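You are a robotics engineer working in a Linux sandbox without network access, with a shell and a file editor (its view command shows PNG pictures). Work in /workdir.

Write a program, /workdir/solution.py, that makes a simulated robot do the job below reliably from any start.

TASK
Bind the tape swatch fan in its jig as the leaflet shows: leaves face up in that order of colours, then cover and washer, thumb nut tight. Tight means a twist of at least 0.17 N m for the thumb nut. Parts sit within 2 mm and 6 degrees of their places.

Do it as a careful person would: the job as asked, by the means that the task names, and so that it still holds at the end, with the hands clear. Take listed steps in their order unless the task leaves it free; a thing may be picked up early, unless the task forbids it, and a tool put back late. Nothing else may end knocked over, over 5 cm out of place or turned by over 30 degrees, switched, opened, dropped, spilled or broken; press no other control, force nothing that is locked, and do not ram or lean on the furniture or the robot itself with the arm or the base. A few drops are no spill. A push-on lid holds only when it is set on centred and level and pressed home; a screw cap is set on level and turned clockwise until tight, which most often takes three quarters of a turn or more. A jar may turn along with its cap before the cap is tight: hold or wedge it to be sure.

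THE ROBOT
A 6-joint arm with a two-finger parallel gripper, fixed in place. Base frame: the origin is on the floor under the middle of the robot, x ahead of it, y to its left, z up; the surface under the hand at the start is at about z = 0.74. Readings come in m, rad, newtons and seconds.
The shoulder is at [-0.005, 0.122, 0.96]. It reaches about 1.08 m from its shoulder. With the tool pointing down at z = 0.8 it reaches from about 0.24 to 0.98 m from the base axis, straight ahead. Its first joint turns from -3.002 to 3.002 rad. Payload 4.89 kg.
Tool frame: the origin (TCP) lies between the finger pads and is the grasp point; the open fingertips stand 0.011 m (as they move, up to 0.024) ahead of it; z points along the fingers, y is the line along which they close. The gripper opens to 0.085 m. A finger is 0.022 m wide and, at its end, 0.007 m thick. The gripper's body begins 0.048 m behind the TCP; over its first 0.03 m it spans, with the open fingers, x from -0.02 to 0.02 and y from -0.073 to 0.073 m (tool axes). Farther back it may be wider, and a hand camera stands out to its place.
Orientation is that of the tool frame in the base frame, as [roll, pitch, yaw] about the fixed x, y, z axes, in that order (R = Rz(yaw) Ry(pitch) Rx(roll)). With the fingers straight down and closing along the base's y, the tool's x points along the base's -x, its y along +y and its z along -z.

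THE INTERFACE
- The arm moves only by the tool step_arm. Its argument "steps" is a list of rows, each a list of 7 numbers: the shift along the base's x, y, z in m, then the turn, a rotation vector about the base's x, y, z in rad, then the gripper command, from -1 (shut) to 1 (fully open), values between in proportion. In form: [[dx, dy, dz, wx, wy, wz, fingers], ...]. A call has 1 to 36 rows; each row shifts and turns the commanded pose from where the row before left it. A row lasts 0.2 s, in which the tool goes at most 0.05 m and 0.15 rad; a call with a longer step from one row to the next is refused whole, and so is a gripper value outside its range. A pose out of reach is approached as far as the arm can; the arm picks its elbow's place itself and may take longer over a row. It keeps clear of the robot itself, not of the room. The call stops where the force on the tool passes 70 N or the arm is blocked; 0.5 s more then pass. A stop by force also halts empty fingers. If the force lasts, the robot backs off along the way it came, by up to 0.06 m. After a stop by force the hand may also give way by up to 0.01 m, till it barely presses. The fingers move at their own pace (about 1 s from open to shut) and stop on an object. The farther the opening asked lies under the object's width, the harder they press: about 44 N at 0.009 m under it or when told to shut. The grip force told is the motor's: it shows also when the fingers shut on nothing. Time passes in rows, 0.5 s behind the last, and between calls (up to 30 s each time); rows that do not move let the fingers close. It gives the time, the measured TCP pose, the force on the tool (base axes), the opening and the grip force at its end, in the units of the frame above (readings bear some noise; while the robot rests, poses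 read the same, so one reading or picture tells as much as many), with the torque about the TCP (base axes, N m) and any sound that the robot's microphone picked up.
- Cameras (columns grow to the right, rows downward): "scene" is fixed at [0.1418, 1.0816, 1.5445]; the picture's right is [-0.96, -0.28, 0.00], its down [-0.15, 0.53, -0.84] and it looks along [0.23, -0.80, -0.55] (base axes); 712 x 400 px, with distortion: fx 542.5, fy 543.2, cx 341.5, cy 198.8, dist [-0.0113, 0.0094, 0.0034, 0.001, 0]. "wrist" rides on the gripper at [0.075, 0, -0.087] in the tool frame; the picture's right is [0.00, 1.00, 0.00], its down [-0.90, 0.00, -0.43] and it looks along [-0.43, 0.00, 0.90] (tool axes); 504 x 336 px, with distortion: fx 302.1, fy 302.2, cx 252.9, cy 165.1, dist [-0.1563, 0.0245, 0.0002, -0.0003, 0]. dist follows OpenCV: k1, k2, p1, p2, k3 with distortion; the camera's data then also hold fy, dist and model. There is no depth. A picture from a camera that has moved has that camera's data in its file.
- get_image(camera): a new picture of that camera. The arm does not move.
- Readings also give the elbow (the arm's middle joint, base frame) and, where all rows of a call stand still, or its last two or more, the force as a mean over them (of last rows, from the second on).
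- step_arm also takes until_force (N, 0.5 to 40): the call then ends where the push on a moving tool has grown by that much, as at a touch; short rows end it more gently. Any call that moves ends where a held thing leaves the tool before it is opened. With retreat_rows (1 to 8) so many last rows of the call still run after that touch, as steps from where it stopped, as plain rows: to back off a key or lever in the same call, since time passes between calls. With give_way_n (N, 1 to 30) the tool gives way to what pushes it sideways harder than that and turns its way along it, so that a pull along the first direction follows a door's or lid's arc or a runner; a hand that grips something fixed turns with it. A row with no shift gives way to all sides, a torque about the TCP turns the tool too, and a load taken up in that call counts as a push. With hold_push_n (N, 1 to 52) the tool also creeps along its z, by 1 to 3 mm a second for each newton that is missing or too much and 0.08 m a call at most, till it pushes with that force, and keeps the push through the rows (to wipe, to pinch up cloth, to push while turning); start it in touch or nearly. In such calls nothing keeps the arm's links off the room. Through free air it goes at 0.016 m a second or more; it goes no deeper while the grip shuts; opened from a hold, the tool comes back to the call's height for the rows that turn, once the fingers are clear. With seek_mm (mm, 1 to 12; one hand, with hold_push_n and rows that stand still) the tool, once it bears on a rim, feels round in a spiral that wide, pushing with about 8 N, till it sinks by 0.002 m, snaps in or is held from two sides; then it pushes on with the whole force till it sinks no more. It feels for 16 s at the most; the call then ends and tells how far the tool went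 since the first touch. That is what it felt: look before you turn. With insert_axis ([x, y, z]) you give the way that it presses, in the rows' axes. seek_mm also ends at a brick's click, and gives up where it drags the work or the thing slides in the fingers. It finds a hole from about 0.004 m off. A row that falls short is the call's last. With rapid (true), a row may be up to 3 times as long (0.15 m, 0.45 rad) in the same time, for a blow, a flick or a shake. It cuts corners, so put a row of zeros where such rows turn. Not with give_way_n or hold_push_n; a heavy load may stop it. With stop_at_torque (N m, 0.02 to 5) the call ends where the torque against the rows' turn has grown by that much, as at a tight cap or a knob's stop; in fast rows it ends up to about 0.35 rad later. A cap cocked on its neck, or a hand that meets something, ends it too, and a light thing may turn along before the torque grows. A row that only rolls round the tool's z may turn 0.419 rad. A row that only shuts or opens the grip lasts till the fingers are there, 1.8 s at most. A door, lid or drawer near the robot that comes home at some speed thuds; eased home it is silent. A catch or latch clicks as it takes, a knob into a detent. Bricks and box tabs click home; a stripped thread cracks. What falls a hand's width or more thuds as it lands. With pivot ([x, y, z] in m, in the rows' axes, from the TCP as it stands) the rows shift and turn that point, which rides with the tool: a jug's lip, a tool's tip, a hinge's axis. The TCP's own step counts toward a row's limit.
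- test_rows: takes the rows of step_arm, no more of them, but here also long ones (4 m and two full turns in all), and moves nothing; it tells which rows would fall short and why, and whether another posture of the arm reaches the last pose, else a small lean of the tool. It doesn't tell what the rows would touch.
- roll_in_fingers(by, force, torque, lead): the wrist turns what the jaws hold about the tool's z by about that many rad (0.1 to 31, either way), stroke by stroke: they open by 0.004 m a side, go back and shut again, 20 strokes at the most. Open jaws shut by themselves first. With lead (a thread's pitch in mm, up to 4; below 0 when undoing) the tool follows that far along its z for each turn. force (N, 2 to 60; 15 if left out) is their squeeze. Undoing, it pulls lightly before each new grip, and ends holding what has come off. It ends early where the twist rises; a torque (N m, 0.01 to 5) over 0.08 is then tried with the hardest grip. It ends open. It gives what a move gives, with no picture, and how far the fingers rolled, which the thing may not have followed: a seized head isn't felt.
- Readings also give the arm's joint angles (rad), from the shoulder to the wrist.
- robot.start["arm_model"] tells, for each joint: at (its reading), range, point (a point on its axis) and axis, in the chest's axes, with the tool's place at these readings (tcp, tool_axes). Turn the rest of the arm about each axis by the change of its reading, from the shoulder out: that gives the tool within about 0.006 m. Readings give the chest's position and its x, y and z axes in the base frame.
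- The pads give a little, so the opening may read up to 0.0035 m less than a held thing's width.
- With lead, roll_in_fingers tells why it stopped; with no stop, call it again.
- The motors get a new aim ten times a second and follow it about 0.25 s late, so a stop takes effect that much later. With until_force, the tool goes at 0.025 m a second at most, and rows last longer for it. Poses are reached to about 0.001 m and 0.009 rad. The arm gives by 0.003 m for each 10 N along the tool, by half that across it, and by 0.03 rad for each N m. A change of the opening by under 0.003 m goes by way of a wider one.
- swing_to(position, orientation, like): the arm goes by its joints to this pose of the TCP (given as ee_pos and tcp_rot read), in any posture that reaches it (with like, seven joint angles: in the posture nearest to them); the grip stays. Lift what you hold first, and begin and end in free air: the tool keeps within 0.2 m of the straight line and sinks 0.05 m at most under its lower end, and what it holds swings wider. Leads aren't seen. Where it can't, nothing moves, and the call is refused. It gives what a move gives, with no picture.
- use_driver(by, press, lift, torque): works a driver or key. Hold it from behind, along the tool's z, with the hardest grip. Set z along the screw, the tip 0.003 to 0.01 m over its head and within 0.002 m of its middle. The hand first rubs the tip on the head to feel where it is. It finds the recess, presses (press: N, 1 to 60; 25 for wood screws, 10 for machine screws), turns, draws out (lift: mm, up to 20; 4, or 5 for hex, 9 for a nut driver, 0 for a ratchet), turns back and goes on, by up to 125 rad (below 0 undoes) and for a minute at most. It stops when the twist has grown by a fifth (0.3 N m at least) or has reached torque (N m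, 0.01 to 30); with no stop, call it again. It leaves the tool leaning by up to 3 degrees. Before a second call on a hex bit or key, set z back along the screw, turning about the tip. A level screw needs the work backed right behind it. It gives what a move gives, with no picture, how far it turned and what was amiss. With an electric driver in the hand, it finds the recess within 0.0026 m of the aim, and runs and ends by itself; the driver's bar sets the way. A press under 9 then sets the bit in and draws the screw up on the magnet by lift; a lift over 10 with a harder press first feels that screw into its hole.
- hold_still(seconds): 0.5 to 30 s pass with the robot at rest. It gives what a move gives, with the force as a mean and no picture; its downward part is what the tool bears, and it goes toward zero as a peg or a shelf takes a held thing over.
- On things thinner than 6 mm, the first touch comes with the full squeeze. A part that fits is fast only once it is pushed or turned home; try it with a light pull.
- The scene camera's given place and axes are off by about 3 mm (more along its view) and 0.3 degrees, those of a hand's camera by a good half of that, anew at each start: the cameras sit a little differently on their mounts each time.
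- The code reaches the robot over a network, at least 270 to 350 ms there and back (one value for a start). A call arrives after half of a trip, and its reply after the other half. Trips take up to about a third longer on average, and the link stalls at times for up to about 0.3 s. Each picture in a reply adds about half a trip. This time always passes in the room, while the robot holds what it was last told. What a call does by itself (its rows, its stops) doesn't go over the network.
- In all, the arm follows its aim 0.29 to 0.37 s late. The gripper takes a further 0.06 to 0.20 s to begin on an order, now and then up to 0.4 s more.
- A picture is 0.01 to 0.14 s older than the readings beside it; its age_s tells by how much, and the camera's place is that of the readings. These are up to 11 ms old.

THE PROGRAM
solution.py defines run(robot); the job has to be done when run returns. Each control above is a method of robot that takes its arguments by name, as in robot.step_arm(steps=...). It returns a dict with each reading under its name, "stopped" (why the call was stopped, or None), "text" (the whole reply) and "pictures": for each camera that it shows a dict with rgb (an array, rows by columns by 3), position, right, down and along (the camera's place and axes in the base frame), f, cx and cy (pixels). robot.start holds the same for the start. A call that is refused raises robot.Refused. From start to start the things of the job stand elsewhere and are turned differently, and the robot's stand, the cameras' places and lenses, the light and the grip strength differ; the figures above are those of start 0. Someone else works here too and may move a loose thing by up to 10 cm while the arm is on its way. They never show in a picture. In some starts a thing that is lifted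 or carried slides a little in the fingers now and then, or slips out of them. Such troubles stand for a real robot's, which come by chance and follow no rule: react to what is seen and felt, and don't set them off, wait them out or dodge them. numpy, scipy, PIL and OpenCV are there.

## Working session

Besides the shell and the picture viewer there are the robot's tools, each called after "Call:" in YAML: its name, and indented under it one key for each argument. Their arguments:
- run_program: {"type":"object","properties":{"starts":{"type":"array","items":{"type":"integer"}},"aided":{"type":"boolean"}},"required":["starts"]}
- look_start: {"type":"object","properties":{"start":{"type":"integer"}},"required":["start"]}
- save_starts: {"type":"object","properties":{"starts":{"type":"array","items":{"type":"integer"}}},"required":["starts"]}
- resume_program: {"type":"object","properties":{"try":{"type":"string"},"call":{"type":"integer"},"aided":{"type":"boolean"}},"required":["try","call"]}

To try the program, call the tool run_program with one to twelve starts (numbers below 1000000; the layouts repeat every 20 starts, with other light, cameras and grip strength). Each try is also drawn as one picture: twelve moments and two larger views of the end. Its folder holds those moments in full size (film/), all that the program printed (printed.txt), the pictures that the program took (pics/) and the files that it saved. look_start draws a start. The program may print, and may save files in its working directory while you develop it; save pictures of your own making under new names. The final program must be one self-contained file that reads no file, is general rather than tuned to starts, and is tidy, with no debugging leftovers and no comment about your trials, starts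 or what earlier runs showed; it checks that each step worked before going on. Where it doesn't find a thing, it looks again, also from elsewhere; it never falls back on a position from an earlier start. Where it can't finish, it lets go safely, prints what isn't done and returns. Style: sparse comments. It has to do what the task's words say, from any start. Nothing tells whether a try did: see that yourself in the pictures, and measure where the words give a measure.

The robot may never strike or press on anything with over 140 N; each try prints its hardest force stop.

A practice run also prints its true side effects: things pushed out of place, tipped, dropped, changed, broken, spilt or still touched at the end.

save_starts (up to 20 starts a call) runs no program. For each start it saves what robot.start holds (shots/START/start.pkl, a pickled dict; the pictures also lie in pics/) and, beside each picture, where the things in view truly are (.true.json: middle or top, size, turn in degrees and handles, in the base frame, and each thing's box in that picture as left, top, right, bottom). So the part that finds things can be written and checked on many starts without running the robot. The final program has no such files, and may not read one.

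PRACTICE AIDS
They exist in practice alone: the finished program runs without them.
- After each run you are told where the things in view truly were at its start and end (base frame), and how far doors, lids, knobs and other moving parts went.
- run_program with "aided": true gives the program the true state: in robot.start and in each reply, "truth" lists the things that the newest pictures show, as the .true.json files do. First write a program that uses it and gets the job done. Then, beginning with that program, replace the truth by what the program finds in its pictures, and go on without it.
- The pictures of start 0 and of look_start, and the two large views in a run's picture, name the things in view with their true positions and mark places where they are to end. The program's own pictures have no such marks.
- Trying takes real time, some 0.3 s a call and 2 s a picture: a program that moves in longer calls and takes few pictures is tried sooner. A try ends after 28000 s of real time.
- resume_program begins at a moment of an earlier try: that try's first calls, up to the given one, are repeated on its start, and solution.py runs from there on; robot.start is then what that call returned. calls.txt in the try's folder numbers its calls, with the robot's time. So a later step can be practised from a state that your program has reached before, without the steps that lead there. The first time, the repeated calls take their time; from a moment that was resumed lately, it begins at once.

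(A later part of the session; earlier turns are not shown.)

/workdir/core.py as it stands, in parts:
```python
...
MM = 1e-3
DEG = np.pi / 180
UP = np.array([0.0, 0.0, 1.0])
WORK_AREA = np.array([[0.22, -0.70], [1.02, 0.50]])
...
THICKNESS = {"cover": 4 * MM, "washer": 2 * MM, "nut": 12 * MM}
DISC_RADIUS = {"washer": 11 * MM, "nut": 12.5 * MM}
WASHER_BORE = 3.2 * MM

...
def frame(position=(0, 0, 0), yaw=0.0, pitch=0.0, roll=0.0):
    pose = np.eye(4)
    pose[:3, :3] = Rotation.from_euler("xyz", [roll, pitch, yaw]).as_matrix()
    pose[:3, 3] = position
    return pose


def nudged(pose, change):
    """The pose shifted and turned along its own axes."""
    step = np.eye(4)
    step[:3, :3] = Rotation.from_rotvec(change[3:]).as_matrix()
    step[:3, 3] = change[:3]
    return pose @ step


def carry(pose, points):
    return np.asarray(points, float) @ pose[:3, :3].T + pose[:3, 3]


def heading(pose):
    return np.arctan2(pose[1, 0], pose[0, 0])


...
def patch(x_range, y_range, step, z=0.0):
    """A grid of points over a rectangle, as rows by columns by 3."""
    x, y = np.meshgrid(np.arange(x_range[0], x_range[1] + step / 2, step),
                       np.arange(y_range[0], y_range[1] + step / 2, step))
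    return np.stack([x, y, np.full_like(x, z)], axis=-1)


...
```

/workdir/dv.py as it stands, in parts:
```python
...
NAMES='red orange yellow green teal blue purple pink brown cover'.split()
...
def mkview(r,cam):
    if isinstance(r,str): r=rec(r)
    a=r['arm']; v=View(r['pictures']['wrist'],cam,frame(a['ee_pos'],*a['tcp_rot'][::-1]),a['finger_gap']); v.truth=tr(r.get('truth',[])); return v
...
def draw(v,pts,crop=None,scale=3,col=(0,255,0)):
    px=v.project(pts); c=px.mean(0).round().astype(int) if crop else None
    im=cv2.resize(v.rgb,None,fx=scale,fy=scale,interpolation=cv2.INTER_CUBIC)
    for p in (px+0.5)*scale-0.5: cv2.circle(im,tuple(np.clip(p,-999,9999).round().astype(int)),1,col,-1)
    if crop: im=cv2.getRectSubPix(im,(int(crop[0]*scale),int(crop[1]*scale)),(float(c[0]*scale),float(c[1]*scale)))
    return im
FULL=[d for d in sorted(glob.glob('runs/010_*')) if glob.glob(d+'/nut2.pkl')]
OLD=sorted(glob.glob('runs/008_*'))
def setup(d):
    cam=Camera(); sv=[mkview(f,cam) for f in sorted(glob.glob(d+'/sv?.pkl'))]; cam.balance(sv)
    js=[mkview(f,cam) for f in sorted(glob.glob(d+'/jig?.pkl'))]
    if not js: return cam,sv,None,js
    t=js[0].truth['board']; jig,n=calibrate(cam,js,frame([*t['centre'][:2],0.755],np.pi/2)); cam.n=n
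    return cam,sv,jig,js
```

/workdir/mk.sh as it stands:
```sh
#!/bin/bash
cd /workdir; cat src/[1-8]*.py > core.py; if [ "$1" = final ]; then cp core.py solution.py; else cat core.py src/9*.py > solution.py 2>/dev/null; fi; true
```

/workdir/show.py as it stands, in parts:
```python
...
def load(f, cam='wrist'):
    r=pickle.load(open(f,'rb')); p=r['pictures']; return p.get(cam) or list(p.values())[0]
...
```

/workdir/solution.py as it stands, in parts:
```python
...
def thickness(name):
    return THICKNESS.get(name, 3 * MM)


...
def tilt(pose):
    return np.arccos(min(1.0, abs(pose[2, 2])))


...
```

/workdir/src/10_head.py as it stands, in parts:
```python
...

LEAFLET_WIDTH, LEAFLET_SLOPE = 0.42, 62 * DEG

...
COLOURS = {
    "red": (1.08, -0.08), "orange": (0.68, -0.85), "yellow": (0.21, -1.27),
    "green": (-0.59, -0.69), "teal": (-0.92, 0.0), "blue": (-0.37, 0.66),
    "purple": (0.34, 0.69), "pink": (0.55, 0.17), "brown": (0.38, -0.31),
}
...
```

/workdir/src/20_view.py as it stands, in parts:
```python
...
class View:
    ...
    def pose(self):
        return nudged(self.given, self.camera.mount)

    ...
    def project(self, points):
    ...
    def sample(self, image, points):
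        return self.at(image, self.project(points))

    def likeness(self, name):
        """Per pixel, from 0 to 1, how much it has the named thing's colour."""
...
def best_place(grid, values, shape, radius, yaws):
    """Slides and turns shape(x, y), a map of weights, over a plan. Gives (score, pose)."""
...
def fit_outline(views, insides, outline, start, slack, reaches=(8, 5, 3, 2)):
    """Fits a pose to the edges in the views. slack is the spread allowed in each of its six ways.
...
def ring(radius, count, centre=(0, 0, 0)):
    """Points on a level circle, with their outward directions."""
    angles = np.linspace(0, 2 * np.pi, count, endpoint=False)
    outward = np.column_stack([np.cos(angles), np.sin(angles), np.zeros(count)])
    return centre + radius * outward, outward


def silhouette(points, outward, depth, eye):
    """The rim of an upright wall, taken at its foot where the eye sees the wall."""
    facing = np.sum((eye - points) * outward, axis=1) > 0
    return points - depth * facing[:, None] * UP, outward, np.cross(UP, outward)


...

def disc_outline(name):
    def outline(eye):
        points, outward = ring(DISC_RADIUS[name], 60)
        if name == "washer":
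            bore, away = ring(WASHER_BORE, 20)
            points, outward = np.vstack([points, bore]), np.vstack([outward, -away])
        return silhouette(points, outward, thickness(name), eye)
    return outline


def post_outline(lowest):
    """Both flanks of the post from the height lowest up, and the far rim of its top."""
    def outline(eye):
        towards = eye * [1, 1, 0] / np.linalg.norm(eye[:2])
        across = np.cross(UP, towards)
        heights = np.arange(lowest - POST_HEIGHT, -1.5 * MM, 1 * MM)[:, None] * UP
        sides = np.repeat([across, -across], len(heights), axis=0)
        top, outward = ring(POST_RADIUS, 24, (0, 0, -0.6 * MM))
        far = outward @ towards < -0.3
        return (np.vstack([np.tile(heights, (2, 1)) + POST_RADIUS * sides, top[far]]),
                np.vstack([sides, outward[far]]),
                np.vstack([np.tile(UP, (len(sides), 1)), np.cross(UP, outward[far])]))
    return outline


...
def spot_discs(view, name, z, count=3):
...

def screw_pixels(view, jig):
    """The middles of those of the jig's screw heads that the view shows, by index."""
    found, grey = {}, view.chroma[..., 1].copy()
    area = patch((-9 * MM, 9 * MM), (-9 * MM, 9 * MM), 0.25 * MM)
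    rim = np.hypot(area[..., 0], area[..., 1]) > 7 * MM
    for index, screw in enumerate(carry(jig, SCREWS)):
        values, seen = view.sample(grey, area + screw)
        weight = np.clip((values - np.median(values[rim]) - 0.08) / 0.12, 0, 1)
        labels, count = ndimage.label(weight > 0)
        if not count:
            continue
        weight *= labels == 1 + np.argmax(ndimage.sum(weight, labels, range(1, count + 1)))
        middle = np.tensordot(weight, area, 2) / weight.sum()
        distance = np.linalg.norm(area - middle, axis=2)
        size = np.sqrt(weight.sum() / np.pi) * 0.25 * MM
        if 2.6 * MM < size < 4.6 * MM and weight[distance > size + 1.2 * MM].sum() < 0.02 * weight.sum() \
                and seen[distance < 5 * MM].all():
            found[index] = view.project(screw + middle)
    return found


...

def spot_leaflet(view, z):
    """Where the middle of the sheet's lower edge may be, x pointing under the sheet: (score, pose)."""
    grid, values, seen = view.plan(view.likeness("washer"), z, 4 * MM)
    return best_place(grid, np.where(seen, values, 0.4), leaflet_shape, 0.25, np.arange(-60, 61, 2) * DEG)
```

View /workdir/v/a.png

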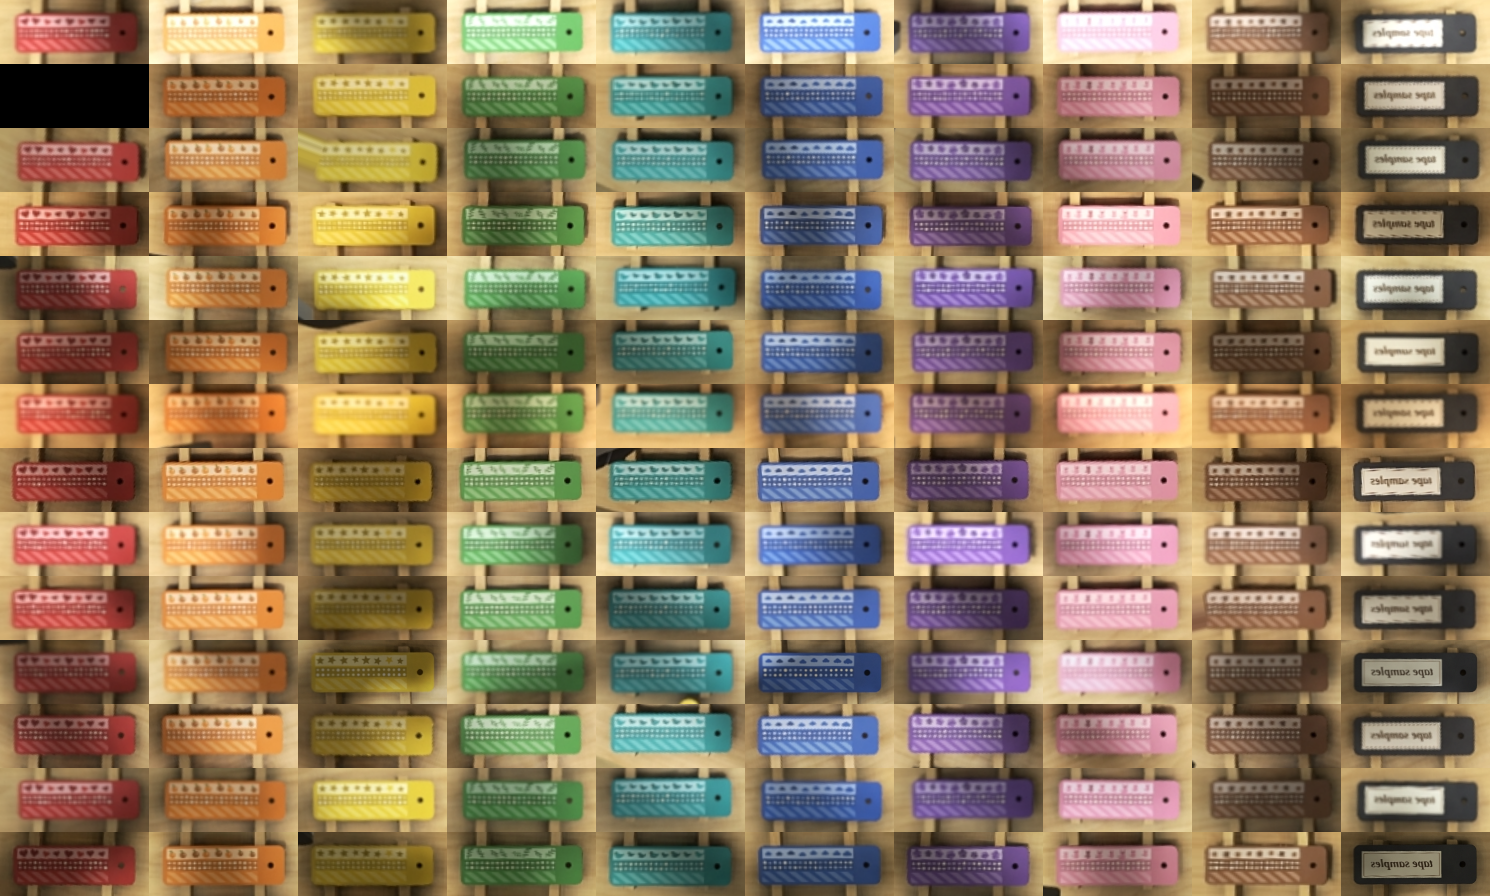

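```bash
cd /workdir; python3 - <<'EOF'
s=open('src/20_view.py').read()
s=s[:s.index('def spot_leaflet')]+'''def spot_leaflet(views, z):
    """Where the middle of the sheet's lower edge may be, x pointing under the sheet: (score, pose)."""
    grid = patch(*WORK_AREA.T, 4 * MM, z)
    plans = [view.sample(view.likeness("washer"), grid) for view in views]
    paper = (0.004 + sum(values * seen for values, seen in plans)) / (0.01 + sum(seen for _, seen in plans))
    return best_place(grid, paper, leaflet_shape, 0.25, np.arange(-60, 61, 2) * DEG)
'''
open('src/20_view.py','w').write(s)
EOF
./mk.sh; cat > t7.py <<'EOF'
from dv import *
import json
ims=[]
for d in sorted(glob.glob('runs/010_*'))+OLD:
    cam,sv,jig,js=setup(d)
    T={}
    for v in sv: T.update(v.truth)
    P=np.eye(4)
    if 'leaflet' in T: t=T['leaflet']; P=frame([*t['centre'][:2],0.74],t['yaw']*DEG+np.pi/2)
    out=[]
    for vs in [sv]+([[mkview(d+'/leaflet.pkl',cam)]] if d in FULL else []):
        s,p=spot_leaflet(vs,0.74); r=np.linalg.inv(P)@p
        out.append(f'{s:.2f} ({r[0,3]*1e3:.0f},{r[1,3]*1e3:.0f},{heading(r)/DEG:.0f})')
    print(d[-7:],' | '.join(out))
    if d in FULL:
        v=vs[0]; S=p@frame(pitch=-62*DEG)
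        im=v.sample(v.rgb,carry(S,patch((-.02,.32),(-.23,.23),.001)))[0]
        ims.append(im.transpose(1,0,2)[::-1,::-1])
grid(ims,3)
EOF
python3 t7.py
```

```text
start20 0.59 (-94,0,1) | 0.82 (-94,0,1)
start21 0.77 (884,-140,2)
start22 0.67 (-97,-4,-1) | 0.73 (-93,-4,1)
start23 0.56 (-95,-3,1) | 0.69 (-95,-3,1)
start24 0.79 (876,-156,-2)
start25 0.75 (-94,0,0) | 0.78 (-94,0,0)
start26 0.63 (-93,3,0) | 0.40 (-9,-33,0)
start27 0.66 (-97,-0,1) | 0.77 (-93,-4,1)
start28 0.80 (-95,-1,0) | 0.81 (-91,3,0)
start29 0.65 (-95,0,-1) | 0.67 (-95,4,-1)
start13 0.74 (-95,-5,-1)
_start2 0.49 (-97,0,-1)
_start5 0.78 (-94,1,0)
_start8 0.85 (-91,-1,0)
```

View /workdir/v/a.png

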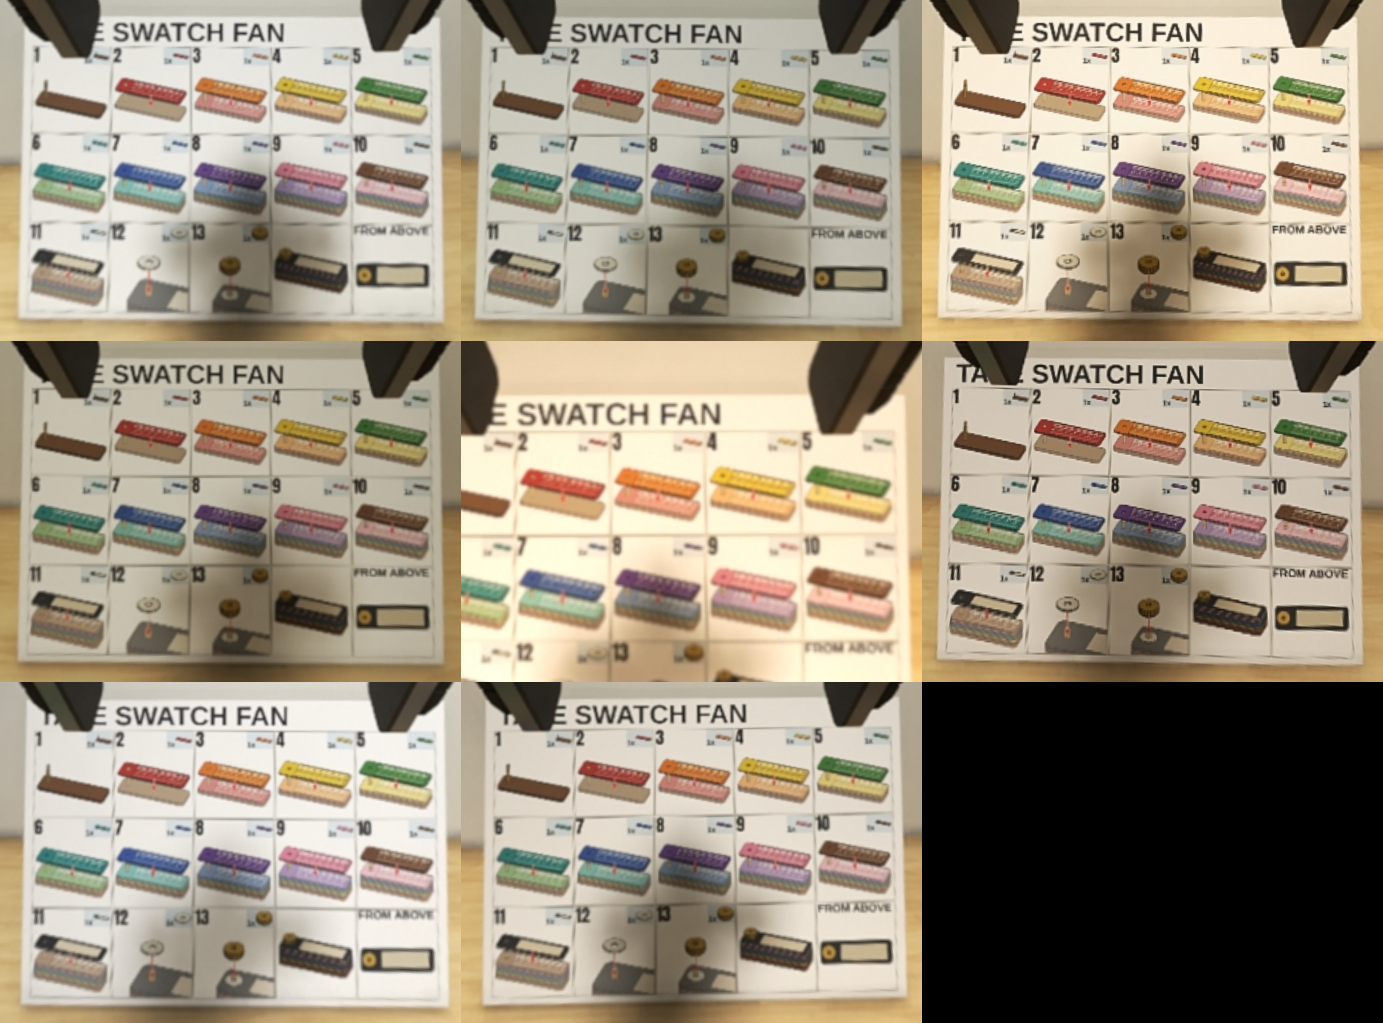

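```bash
cd /workdir; cat >> src/20_view.py <<'EOF'


def read_leaflet(view, edge):
    """The colours of the leaves added in panels 2 to 10, or None where they cannot be told."""
    sheet = edge @ frame(pitch=-LEAFLET_SLOPE)
    shades = np.array(list(COLOURS.values()))
    costs = []
    for panel in range(1, len(COLOURS) + 1):
        row, column = divmod(panel, 5)
        middle = FIRST_PANEL - PANEL_PITCH * [row, column, 0]
        area = carry(sheet, middle + patch((-0.04, 0.03), (-0.036, 0.036), 1 * MM))
        (chroma, seen), (light, _) = view.sample(view.chroma, area), view.sample(view.light, area)
        paper = seen & (light >= np.percentile(light, 70))
        band = np.s_[12:-12, 30:54]
        if seen[band].mean() < 0.8 or not paper.any():
            return None
        chroma = (chroma - np.median(chroma[paper], axis=0))[band].reshape(-1, 2)
        ink = np.linalg.norm(chroma, axis=1) + np.log(np.median(light[paper]) / (light[band].ravel() + 1))
        printed = np.median(chroma[ink >= np.percentile(ink, 75)], axis=0)
        print(printed, end=' ')
        costs.append(np.linalg.norm(printed - shades, axis=1))
    panels, colours = linear_sum_assignment(np.square(costs))
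    return [list(COLOURS)[colour] for colour in colours]
EOF
sed -i 's/^LEAFLET_WIDTH, LEAFLET_SLOPE = 0.42, 62 \* DEG/&\nFIRST_PANEL, PANEL_PITCH = np.array([0.231, 0.162, 0]), np.array([0.086, 0.081, 0])/' src/10_head.py
./mk.sh; cat > t7.py <<'EOF'
from dv import *
for d in FULL:
    cam,sv,jig,js=setup(d); v=mkview(d+'/leaflet.pkl',cam)
    s,p=spot_leaflet(sv+[v],0.74); print(read_leaflet(v,p)==NAMES[:9],round(s,2))
print(np.array(list(COLOURS.values())).ravel())
EOF
python3 t7.py
```

```text
[ 0.84 -0.02] [ 0.56 -0.59] [ 0.18 -0.9 ] [-0.43 -0.48] [-0.7   0.02] [-0.3   0.53] [0.25 0.46] [0.44 0.16] [ 0.29 -0.18] True 0.66
[ 0.84 -0.04] [ 0.53 -0.61] [ 0.18 -0.87] [-0.39 -0.49] [-0.7 -0. ] [-0.28  0.49] [0.25 0.46] [0.43 0.12] [ 0.29 -0.2 ] True 0.68
[ 0.83 -0.03] [ 0.52 -0.6 ] [ 0.14 -0.9 ] [-0.48 -0.48] [-0.72  0.01] [-0.27  0.54] [0.23 0.46] [0.38 0.16] [ 0.25 -0.17] True 0.61
[ 0.85 -0.06] [ 0.56 -0.63] [ 0.2  -0.93] [-0.39 -0.5 ] [-0.68 -0.01] [-0.27  0.48] [0.27 0.48] [0.47 0.12] [ 0.31 -0.22] True 0.77
[0.96 0.07] [ 0.7 -0.5] [ 0.26 -0.83] [-0.46 -0.44] [-0.55  0.13] [-0.13  0.66] [0.15 0.51] [0.53 0.24] [ 0.31 -0.11] True 0.49
[ 0.85 -0.06] [ 0.57 -0.66] [ 0.19 -0.95] [-0.42 -0.52] [-0.72 -0.01] [-0.28  0.49] [0.28 0.49] [0.44 0.13] [ 0.31 -0.22] True 0.69
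[ 0.83 -0.02] [ 0.54 -0.58] [ 0.17 -0.91] [-0.46 -0.47] [-0.71  0.02] [-0.29  0.53] [0.25 0.5 ] [0.39 0.17] [ 0.27 -0.17] True 0.77
[ 0.82 -0.02] [ 0.55 -0.57] [ 0.17 -0.87] [-0.43 -0.46] [-0.72  0.02] [-0.3   0.51] [0.24 0.47] [0.41 0.17] [ 0.26 -0.16] True 0.66
[ 1.08 -0.08  0.68 -0.85  0.21 -1.27 -0.59 -0.69 -0.92  0.   -0.37  0.66  0.34  0.69  0.55  0.17  0.38 -0.31]
```

```bash
cd /workdir; python3 - <<'EOF'
s=open('src/20_view.py').read()
s=s.replace("        print(printed, end=' ')\n","")
s=s.replace("shades = np.array(list(COLOURS.values()))\n    costs","shades = 0.76 * np.array(list(COLOURS.values()))  # print is paler than the card\n    costs")
s=s.replace("""    return [list(COLOURS)[colour] for colour in colours]
""","""    if np.array(costs)[panels, colours].max() > 0.35:
        return None
    return [list(COLOURS)[colour] for colour in colours]
""")
s=s.replace("def screw_pixels","""def fit_disc(views, name, guess, slack):
    return fit_outline(views, [view.likeness(name) for view in views], disc_outline(name), guess, slack)


def screw_pixels""")
open('src/20_view.py','w').write(s)
EOF
./mk.sh; cat > t8.py <<'EOF'
from dv import *
ims=[]
for d in FULL+OLD:
    cam,sv,jig,js=setup(d); out=''
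    for n,z in(('washer',0.764),('nut',0.752)):
        vs=[mkview(f,cam) for f in sorted(glob.glob(d+f'/{n}*.pkl'))]; t=vs[0].truth[n]
        s,g=max(spot_discs(vs[0],n,z),key=lambda s:s[0])
        for use in ([vs[:1],vs] if len(vs)>1 else [vs]):
            p,sup=fit_disc(use,n,g,[4*MM,4*MM,3*MM,10*DEG,10*DEG,1e-4])
            c=carry(p,[0,0,-thickness(n)/2])
            out+=f' | {n} {s:.2f} {(c-t["centre"])*1e3} tilt {tilt(p)/DEG:.0f}/{t["tilt"]} sup {sup:.2f}'
        if d in FULL:
            for v in vs: ims.append(draw(v,carry(p,disc_outline(n)(carry(np.linalg.inv(p),v.pose[:3,3]))[0][::2]),(60,60),2.2))
    print(d[-7:],out)
grid(ims,12,gamma=0.8)
EOF
python3 t8.py; grep -n "washer\|nut" runs/010_start20/solution.py | head
```

```text
start20  | washer 0.80 [-1.16 -0.52  0.62] tilt 2/0 sup 1.00 | washer 0.80 [-1.31 -0.65  0.95] tilt 3/0 sup 0.79 | nut 1.00 [-0.93 -0.72 -1.45] tilt 10/0 sup 0.99 | nut 1.00 [-0.43 -0.03 -0.31] tilt 12/0 sup 0.68
start22  | washer 0.87 [-1.16  1.   -0.06] tilt 1/0 sup 0.96 | washer 0.87 [-1.14  1.02  0.35] tilt 1/0 sup 0.94 | nut 1.00 [-0.32 -0.26 -4.9 ] tilt 9/0 sup 0.89 | nut 1.00 [ 0.64  0.89 -1.42] tilt 5/0 sup 0.72
start23  | washer 0.82 [ 0.17  0.54 -0.11] tilt 2/0 sup 0.90 | washer 0.82 [0.12 0.55 0.4 ] tilt 0/0 sup 0.90 | nut 1.00 [-0.29 -0.54 -3.9 ] tilt 9/0 sup 0.95 | nut 1.00 [ 0.54  0.39 -1.21] tilt 6/0 sup 0.68
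start25  | washer 0.84 [0.22 0.3  0.65] tilt 1/0 sup 0.95 | washer 0.84 [0.36 0.3  0.1 ] tilt 3/0 sup 0.97 | nut 0.95 [-0.03  1.1  -3.5 ] tilt 13/35 sup 0.83 | nut 0.95 [ 0.63  1.36 -3.4 ] tilt 6/35 sup 0.64
start26  | washer 0.88 [ 1.09 -0.4   0.4 ] tilt 1/0 sup 0.96 | washer 0.88 [ 0.96 -0.41  0.27] tilt 2/0 sup 0.97 | nut 1.00 [ 0.41 -1.39 -3.33] tilt 11/0 sup 0.86 | nut 1.00 [ 1.58 -0.51 -1.4 ] tilt 7/0 sup 0.77
start27  | washer 0.85 [ 0.3  -1.08 -0.83] tilt 2/0 sup 0.93 | washer 0.85 [ 0.57 -0.8   0.  ] tilt 3/0 sup 0.96 | nut 1.00 [ 0.92 -2.19 -2.11] tilt 8/0 sup 0.84 | nut 1.00 [ 1.68 -1.38 -1.06] tilt 6/0 sup 0.82
start28  | washer 0.89 [ 0.18 -0.84 -0.17] tilt 2/0 sup 0.93 | washer 0.89 [ 0.33 -0.68 -0.26] tilt 2/0 sup 0.95 | nut 1.00 [ 0.27 -1.1  -2.  ] tilt 11/0 sup 0.98 | nut 1.00 [ 1.18 -0.34 -1.62] tilt 4/0 sup 0.76
start29  | washer 0.83 [-0.76 -0.66  0.25] tilt 1/0 sup 0.93 | washer 0.83 [-0.71 -0.93 -0.  ] tilt 1/0 sup 0.93 | nut 1.00 [-0.76 -2.01 -2.44] tilt 8/0 sup 0.91 | nut 1.00 [-0.08 -0.96 -0.88] tilt 6/0 sup 0.72
start13  | washer 0.74 [-113.18   70.67   -0.04] tilt 6/0 sup 0.30 | nut 0.97 [ 0.01 -1.22 -3.43] tilt 14/0 sup 0.79
_start2  | washer 0.61 [-0.28 -0.18 -1.44] tilt 3/0 sup 0.91 | nut 1.00 [ 0.28 -0.72 -3.74] tilt 13/0 sup 0.96
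_start5  | washer 0.88 [ 0.42  0.62 -0.45] tilt 2/0 sup 0.94 | nut 0.98 [-0.   -0.5  -5.01] tilt 14/35 sup 0.89
_start8  | washer 0.90 [ 0.64 -2.2  -1.94] tilt 4/0 sup 0.93 | nut 0.98 [128.9   20.11   0.4 ] tilt 28/0 sup 0.75
52:    for nm in ('nylon washer', 'thumb nut'):
```

View /workdir/v/a.png

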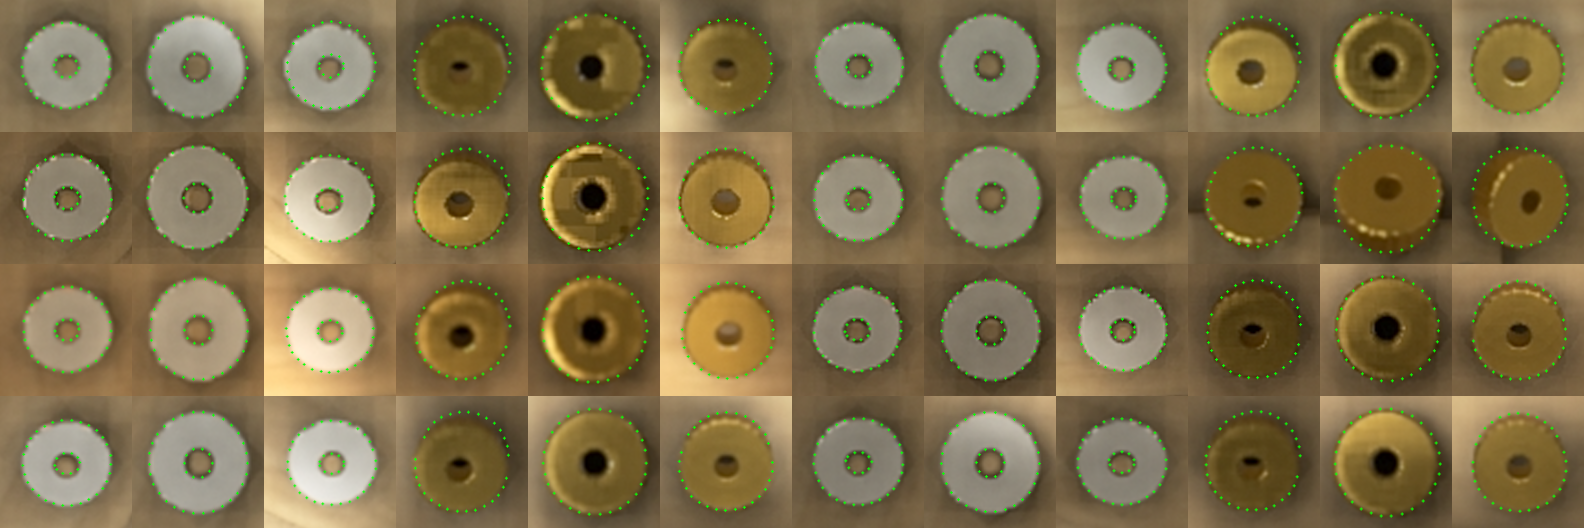

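```bash
cd /workdir; python3 - <<'EOF'
s=open('src/20_view.py').read()
a=s.index('def disc_outline'); b=s.index('def post_outline')
s=s[:a]+'''def disc_outline(name):
    chamfer = CHAMFER[name]

    def outline(eye):
        rim = silhouette(*ring(DISC_RADIUS[name], 60, -chamfer * UP), thickness(name) - 2 * chamfer, eye)
        points, away = ring(BORE_RADIUS[name], 30)
        bore = silhouette(points, -away, 2 * MM * (name == "washer"), eye)
        return [np.vstack(pair) for pair in zip(rim, bore)]
    return outline


'''+s[b:]
a=s.index('def fit_disc'); b=s.index('def screw_pixels')
s=s[:a]+'''def fit_disc(view, name, guess, slack):
    """The pose of the washer or nut near guess, whose tilt shows in where its bore lies, and the support."""
    inside = view.likeness(name)
    face, seen = view.sample(view.light, carry(guess, ring(0.6 * DISC_RADIUS[name], 24)[0][None]))
    shaded = inside * np.clip(3 * view.light / np.median(face) - 1.6, 0, 1).astype(np.float32)
    starts = [guess] + [nudged(guess, np.r_[0, 0, -thickness(name) / 2, 0, 0, 0]) @ frame(yaw=yaw) @ frame(pitch=25 * DEG)
                        @ frame((0, 0, thickness(name) / 2), -yaw) for yaw in np.arange(6) * 60 * DEG if name == "nut"]
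    fits = []
    for start in starts:
        middle = view.project(start[:3, 3])
        radius = np.hypot(*(np.indices(inside.shape)[::-1] - middle[:, None, None]))
        near = radius < 0.55 * DISC_RADIUS[name] * view.focal[0] / np.linalg.norm(view.pose[:3, 3] - start[:3, 3])
        fits.append(fit_outline([view], [np.where(near, shaded, inside)], disc_outline(name), start, slack, (6, 4, 2, 2)))
    return max(fits, key=lambda fit: fit[1] - 0.1 * tilt(np.linalg.inv(guess) @ fit[0]))


'''+s[b:]
open('src/20_view.py','w').write(s)
s=open('src/10_head.py').read()
s=s.replace('WASHER_BORE = 3.2 * MM','BORE_RADIUS = {"washer": 3.2 * MM, "nut": 3.0 * MM}\nCHAMFER = {"washer": 0.0, "nut": 1.5 * MM}')
s=s.replace('"nut": 12.5 * MM}','"nut": 12.2 * MM}')
open('src/10_head.py','w').write(s)
EOF
./mk.sh; cat > t8.py <<'EOF'
from dv import *
import core
ims=[]
if len(sys.argv)>1: core.DISC_RADIUS['nut'],core.CHAMFER['nut'],core.BORE_RADIUS['nut']=[float(x)*MM for x in sys.argv[1:4]]
for d in FULL:
    cam,sv,jig,js=setup(d); out=''
    for n,z in(('nut',0.752),):
        vs=[mkview(f,cam) for f in sorted(glob.glob(d+f'/{n}*.pkl'))]; t=vs[0].truth[n]
        for v in vs:
            s,g=max(spot_discs(v,n,z),key=lambda s:s[0])
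            p,sup=fit_disc(v,n,g,[4*MM,4*MM,5*MM,20*DEG,20*DEG,1e-4])
            c=carry(p,[0,0,-thickness(n)/2])
            out+=f' | {(c-t["centre"])*1e3} t {tilt(p)/DEG:.0f}/{t["tilt"]} s {sup:.2f}'
            ims.append(draw(v,carry(p,disc_outline(n)(carry(np.linalg.inv(p),v.pose[:3,3]))[0][::2]),(60,60),3))
    print(d[-7:],out)
grid(ims,6,gamma=0.7)
EOF
python3 t8.py
```

```text
start20  | [-0.85 -0.35  0.92] t 7/0 s 0.92 | [-1.37  0.17  2.55] t 6/0 s 0.78 | [-0.42 -0.16  1.3 ] t 9/0 s 0.98
start22  | [-0.35  0.36 -2.1 ] t 4/0 s 0.85 | [ 0.18  1.28 -1.06] t 6/0 s 0.97 | [-1.47  0.83  6.14] t 7/0 s 0.99
start23  | [-0.35  0.11 -0.94] t 6/0 s 0.84 | [-0.12  0.39  0.  ] t 4/0 s 0.89 | [-1.79  0.54  6.69] t 7/0 s 0.94
start25  | [-0.15  1.17 -1.23] t 28/35 s 0.84 | [ 0.67  1.59 -0.96] t 29/35 s 0.87 | [ 0.48  1.64 -2.07] t 30/35 s 0.89
start26  | [ 1.32 -2.07 -3.47] t 8/0 s 0.97 | [ 0.99 -0.22  2.03] t 2/0 s 0.87 | [ 0.16 -0.6   3.85] t 9/0 s 0.92
start27  | [ 0.99 -0.77  2.87] t 6/0 s 0.96 | [ 1.71 -0.94 -0.43] t 7/0 s 0.95 | [ 0.06 -1.11  4.15] t 3/0 s 0.99
start28  | [ 0.37 -0.44  0.75] t 3/0 s 0.97 | [ 1.27 -1.04  0.65] t 7/0 s 0.96 | [0.05 0.04 2.71] t 7/0 s 1.00
start29  | [-0.69 -1.04  1.35] t 3/0 s 0.88 | [-0.78 -1.53 -1.39] t 6/0 s 0.96 | [-1.56 -0.77  4.48] t 5/0 s 1.00
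```

View /workdir/v/a.png

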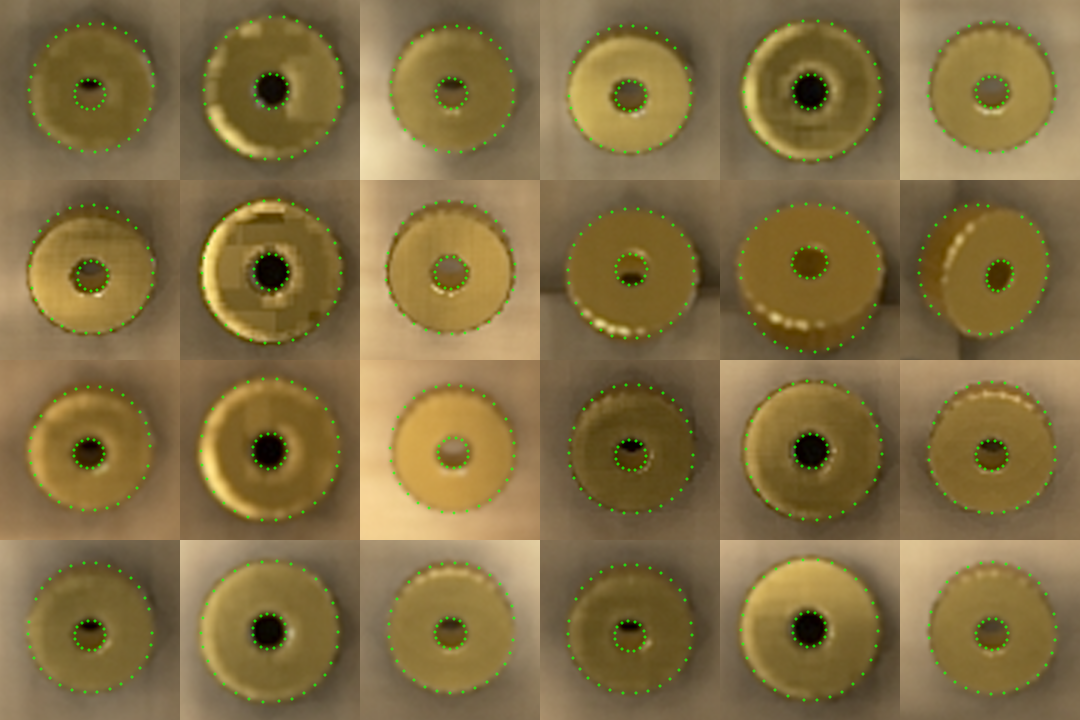

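```bash
cd /workdir; python3 -c "
import pickle
s=pickle.load(open('shots/0/start.pkl','rb'))
print({k:(v if k not in('pictures','arm_model','text') else '..') for k,v in s.items()}); print(s['arm_model'])
r=pickle.load(open('runs/007_start2/roll0.pkl','rb')); print(r.keys())
"; tail -25 runs/007_start2/printed.txt | cut -c1-600; sed -n 25,75p runs/008_start2/solution.py | cut -c1-220; cat runs/008_start2/solution.py | tail -50 | cut -c1-220
```

```text
{'stopped': None, 'text': '..', 'clock': 0.0, 'ee_pos': [0.5075, 0.3887, 1.0682], 'tcp_rot': [-3.141, 0.0, -3.141], 'ft_force': [-0.6, -0.9, -0.4], 'torque': [0.01, 0.0, 0.0], 'finger_gap': 0.0853, 'grip_force': 0.1, 'joint angles': [0.487, 0.216, 0.0, 1.522, 1.737, 1.571, 0.487], 'elbow': [0.1364, 0.0483, 1.3749], 'chest position': [-0.0002, 0.0001, 0.9601], 'chest axes': [[1.0, 0.0, 0.0], [0.0, 1.0, 0.0], [0.0, 0.0, 1.0]], 'pictures': '..', 'arm_model': '..'}
{'at': [0.48712, 0.21572, 0.0, 1.52175, 1.73748, 1.5708, 0.48712], 'range': [[-2.96706, 2.96706], [-1.65806, 1.95477], [0.0, 0.0], [0.03491, 2.86234], [-1.15192, 4.76475], [-2.96706, 2.96706], [-3.05433, 3.05433]], 'point': [[0.06, 0.0, 0.0], [-0.0046, 0.122, 0.0], [-0.0046, 0.122, 0.0], [0.1371, 0.0488, 0.4152], [0.4787, 0.2297, 0.3501], [0.4193, 0.3419, 0.3501], [0.5076, 0.3887, 0.2501]], 'axis': [[0.0, 0.0, 1.0], [-0.468, 0.8837, 0.0], [0.0, 0.0, 0.0], [-0.468, 0.8837, 0.0], [0.468, -0.8837, 0.0], [-0.8837, -0.468, 0.0], [0.0, 0.0, -1.0]], 'slides': [False, False, False, False, False, False, False], 'tcp': [0.5076, 0.3887, 0.1081], 'tool_axes': [[-1.0, 0.0, 0.0], [0.0, 1.0, 0.0], [0.0, 0.0, -1.0]]}
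dict_keys(['stopped', 'text', 'taken', 'truth', 'pictures'])
down5 0.7905 148.2 [0.5085, -0.1451, 0.7877] [-0.6, 0.2, 0.8] [-0.04, -0.02, 0.01] 0.045 42.7  
down6 0.7935 173.5 [0.5096, -0.1439, 0.7961] [-0.5, 0.4, 0.9] [0.02, 0.01, 0.02] 0.0 33.9 stopped in row 8:  
down7 0.7965 197.5 [0.5083, -0.1433, 0.7964] [-0.1, -1.0, 0.9] [-0.01, -0.03, -0.01] 0.0 34.3 stopped in row 8:  
down8 0.7995 223.5 [0.5082, -0.1447, 0.7965] [0.0, -0.9, 0.2] [0.02, -0.03, -0.01] 0.0449 42.9  
down9 0.8025 245.8 [0.5081, -0.1447, 0.7992] [0.6, -1.2, 0.2] [-0.01, 0.03, 0.03] 0.0447 42.4  
wshut 255.2 [0.3967, -0.0871, 0.7852] [0.0, 0.3, 0.7] [0.0, 0.01, 0.01] 0.0215 44.0  
wdown 262.7 [0.5078, -0.0894, 0.8201] [0.4, 0.7, 0.6] [0.04, -0.02, 0.01] 0.0215 43.7 stopped in row 4:  
nshut 273.6 [0.3348, -0.2234, 0.7671] [-0.1, 0.1, 0.3] [-0.04, -0.03, -0.04] 0.0249 43.8  
ndown 284.1 [0.5075, -0.0897, 0.824] [0.4, -0.5, 0.3] [0.01, -0.03, -0.01] 0.0249 43.8 stopped in row 7:  
[('leaf', [0.508, -0.145, 0.756], -90.0, 0), ('leaf', [0.508, -0.145, 0.759], -90.0, 0), ('leaf', [0.509, -0.145, 0.762], -90.0, 0), ('leaf', [0.508, -0.145, 0.765], -90.0, 0), ('leaf', [0.508, -0.146, 0.768], -90.0, 0), ('leaf', [0.51, -0.176, 0.771], -93.0, 0), ('leaf', [0.508, -0.145, 0.774], -90.0, 0), ('over', [0.508, -0.145, 0.777], -90.0, 0), ('sher', [0.501, -0.054, 0.752], 54.0, 2), (' nut', [0.507, -0.089, 0.803], 120.0, 0), ('oard', [0.508, -0.145, 0.772], -90.0, 0)]
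clock: 348.9
ee_pos: [0.5074, -0.0904, 0.8217]
tcp_rot: [3.135, 0.002, 0.0]
ft_force: [0.4, -0.7, 1.1]
mean force: [-0.02, -0.11, -0.07]
torque: [0.02, 0.0, -0.01]
finger_gap: 0.0375
grip_force: 0.1
joint angles: [-0.494, 0.23, 0.0, 2.255, 2.487, 1.578, 2.648]
elbow: [0.1503, -0.04, 1.3741]
chest position: [-0.0, -0.0, 0.96]
chest axes: [[1.0, 0.0, 0.0], [0.0, 1.0, 0.0], [0.0, 0.0, 1.0]]
fingers rolled: 17.279
strokes: 7
[([0.508, -0.09, 0.797], -157.0, 0)]
    def servo(s, p, R=None, tol=0.0004, n=4, **kw):
        for i in range(n):
            d = np.array(p) - s.p
            if np.linalg.norm(d[:2]) < tol and abs(d[2]) < 0.0008: break
            s.go(p, R=R, **kw)
    def shot(s, name, cam='wrist'):
        r = s.r.get_image(camera=cam); r = dict(r); r['arm'] = {k: s.last[k] for k in ('ee_pos', 'tcp_rot', 'finger_gap')}
        pickle.dump(r, open(f'{name}.pkl', 'wb'))
        return r
    def cam_to(s, target, R, dist):
        a = R.apply([-0.43, 0, 0.90]); a /= np.linalg.norm(a)
        return np.array(target) - a * dist - R.apply([0.075, 0, -0.087])

def run(robot):
    np.set_printoptions(precision=4, suppress=True, linewidth=200)
    a = Arm(robot)
    def rep(tag):
        r = a.last; print(tag, r['clock'], r['ee_pos'], r['ft_force'], r['torque'], r['finger_gap'], (r['stopped'] or '')[:18], r.get('sound', ''))
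    R = down(-np.pi / 2, -0.2)
    a.go([a.p[0], a.p[1], 1.08], [0.56, 0.12, 1.08], R=R, hold=1); a.shot('sv0')
    a.go([0.56, -0.12, 1.08], hold=1); r = a.shot('sv1')
    a.go([0.56, -0.36, 1.08], hold=1); a.shot('sv2')
    T = {t['name']: t for t in r['truth']}
    L = [t for t in r['truth'] if t['name'] in ('swatch leaf', 'front cover')]
    J = np.array(T['back board']['centre']); J[2] = 0.755
    for i, (yaw, lean, dist) in enumerate([(0, 0, 0.2), (0, -25, 0.21), (-90, -10, 0.22), (-170, 0, 0.2), (-90, 20, 0.2)]):
        R = down(np.radians(yaw), np.radians(lean))
        a.go(a.cam_to(J + R.apply([-0.02, 0, 0]) * [1, 1, 0], R, dist) + [0, 0, 0.01], R=R, hold=2); a.shot(f'jig{i}')
    post = J + [0, 0.0555, 0.042]
    n = 0
    for k, t in enumerate(L):
        t = a.shot('tmp')['truth'][k]
        R = down(np.radians(t['yaw'])); c = np.array(t['centre'])
        a.go([a.p[0], a.p[1], 0.85], [c[0], c[1], 0.84], R=R, w=0.06, hold=1); r = a.shot(f'pre{k}')
        if np.linalg.norm(np.array(r['truth'][k]['centre']) - c) > 0.002: print('MOVED', t, r['truth'][k]); continue
        deep = 0.0045
        a.servo([c[0], c[1], 0.774 - deep], tol=0.0015); a.go(w=0)
        a.go(a.p + [0, 0, 0.065]); r = a.shot(f'held{k}'); g1 = a.last['finger_gap']
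        R = down(-np.pi / 2)
        tgt = post + [0, -0.055, 0.022 + 0.006]
        a.go([tgt[0], tgt[1], 0.835], R=R); t0 = a.last
        if a.last['finger_gap'] < 0.04:
            a.last = robot.hold_still(seconds=0.5); x = a.shot(f'lost{k}')['truth'][k]
            print('LOST', k, g1, t0['stopped'], t0.get('sound'), x['centre'], x['yaw'], x['tilt'], 'from', c, 'to', tgt); continue
        a.servo(tgt); r = a.shot(f'over{k}'); x = r['truth'][k]
        print('over', k, np.array(x['centre']) - a.p, x['yaw'], x['tilt'], a.last['finger_gap'])
        zend = 0.755 + 0.003 * n + 0.022
        for i in range(3):
            a.go([a.p[0], a.p[1], zend], v=0.004, until_force=8, give_way_n=1.5)
            if a.p[2] < zend + 0.003: break
            rep(f'   down{k} {zend:.4f}')
        r = s.r.get_image(camera=cam); r = dict(r); r['arm'] = {k: s.last[k] for k in ('ee_pos', 'tcp_rot', 'finger_gap')}
        pickle.dump(r, open(f'{name}.pkl', 'wb'))
        return r
    def cam_to(s, target, R, dist):
        a = R.apply([-0.43, 0, 0.90]); a /= np.linalg.norm(a)
        return np.array(target) - a * dist - R.apply([0.075, 0, -0.087])

def run(robot):
    np.set_printoptions(precision=4, suppress=True, linewidth=200)
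    a = Arm(robot)
    def rep(tag):
        r = a.last; print(tag, r['clock'], r['ee_pos'], r['ft_force'], r['torque'], r['finger_gap'], (r['stopped'] or '')[:18], r.get('sound', ''))
    R = down(-np.pi / 2, -0.2)
    a.go([a.p[0], a.p[1], 1.08], [0.56, 0.12, 1.08], R=R, hold=1); a.shot('sv0')
    a.go([0.56, -0.12, 1.08], hold=1); r = a.shot('sv1')
    a.go([0.56, -0.36, 1.08], hold=1); a.shot('sv2')
    T = {t['name']: t for t in r['truth']}
    L = [t for t in r['truth'] if t['name'] in ('swatch leaf', 'front cover')]
    J = np.array(T['back board']['centre']); J[2] = 0.755
    for i, (yaw, lean, dist) in enumerate([(0, 0, 0.2), (0, -25, 0.21), (-90, -10, 0.22), (-170, 0, 0.2), (-90, 20, 0.2)]):
        R = down(np.radians(yaw), np.radians(lean))
        a.go(a.cam_to(J + R.apply([-0.02, 0, 0]) * [1, 1, 0], R, dist) + [0, 0, 0.01], R=R, hold=2); a.shot(f'jig{i}')
    post = J + [0, 0.0555, 0.042]
    n = 0
    for k, t in enumerate(L):
        t = a.shot('tmp')['truth'][k]
        R = down(np.radians(t['yaw'])); c = np.array(t['centre'])
        a.go([a.p[0], a.p[1], 0.85], [c[0], c[1], 0.84], R=R, w=0.06, hold=1); r = a.shot(f'pre{k}')
        if np.linalg.norm(np.array(r['truth'][k]['centre']) - c) > 0.002: print('MOVED', t, r['truth'][k]); continue
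        deep = 0.0045
        a.servo([c[0], c[1], 0.774 - deep], tol=0.0015); a.go(w=0)
        a.go(a.p + [0, 0, 0.065]); r = a.shot(f'held{k}'); g1 = a.last['finger_gap']
        R = down(-np.pi / 2)
        tgt = post + [0, -0.055, 0.022 + 0.006]
        a.go([tgt[0], tgt[1], 0.835], R=R); t0 = a.last
        if a.last['finger_gap'] < 0.04:
            a.last = robot.hold_still(seconds=0.5); x = a.shot(f'lost{k}')['truth'][k]
            print('LOST', k, g1, t0['stopped'], t0.get('sound'), x['centre'], x['yaw'], x['tilt'], 'from', c, 'to', tgt); continue
        a.servo(tgt); r = a.shot(f'over{k}'); x = r['truth'][k]
        print('over', k, np.array(x['centre']) - a.p, x['yaw'], x['tilt'], a.last['finger_gap'])
        zend = 0.755 + 0.003 * n + 0.022
        for i in range(3):
            a.go([a.p[0], a.p[1], zend], v=0.004, until_force=8, give_way_n=1.5)
            if a.p[2] < zend + 0.003: break
            rep(f'   down{k} {zend:.4f}')
        n += 1
        a.go(w=0.056); a.go(a.p + [0, 0, 0.06]); a.shot(f'done{k}')
    for nm in ('nylon washer', 'thumb nut'):
        c = np.array({t['name']: t for t in a.shot('tmp')['truth']}.get(nm, T.get(nm, T['back board']))['centre']); R = down(-np.pi / 2)
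        a.go([a.p[0], a.p[1], 0.85], [c[0], c[1], 0.84], R=R, w=0.05, hold=1); a.shot(nm.split()[1])
```

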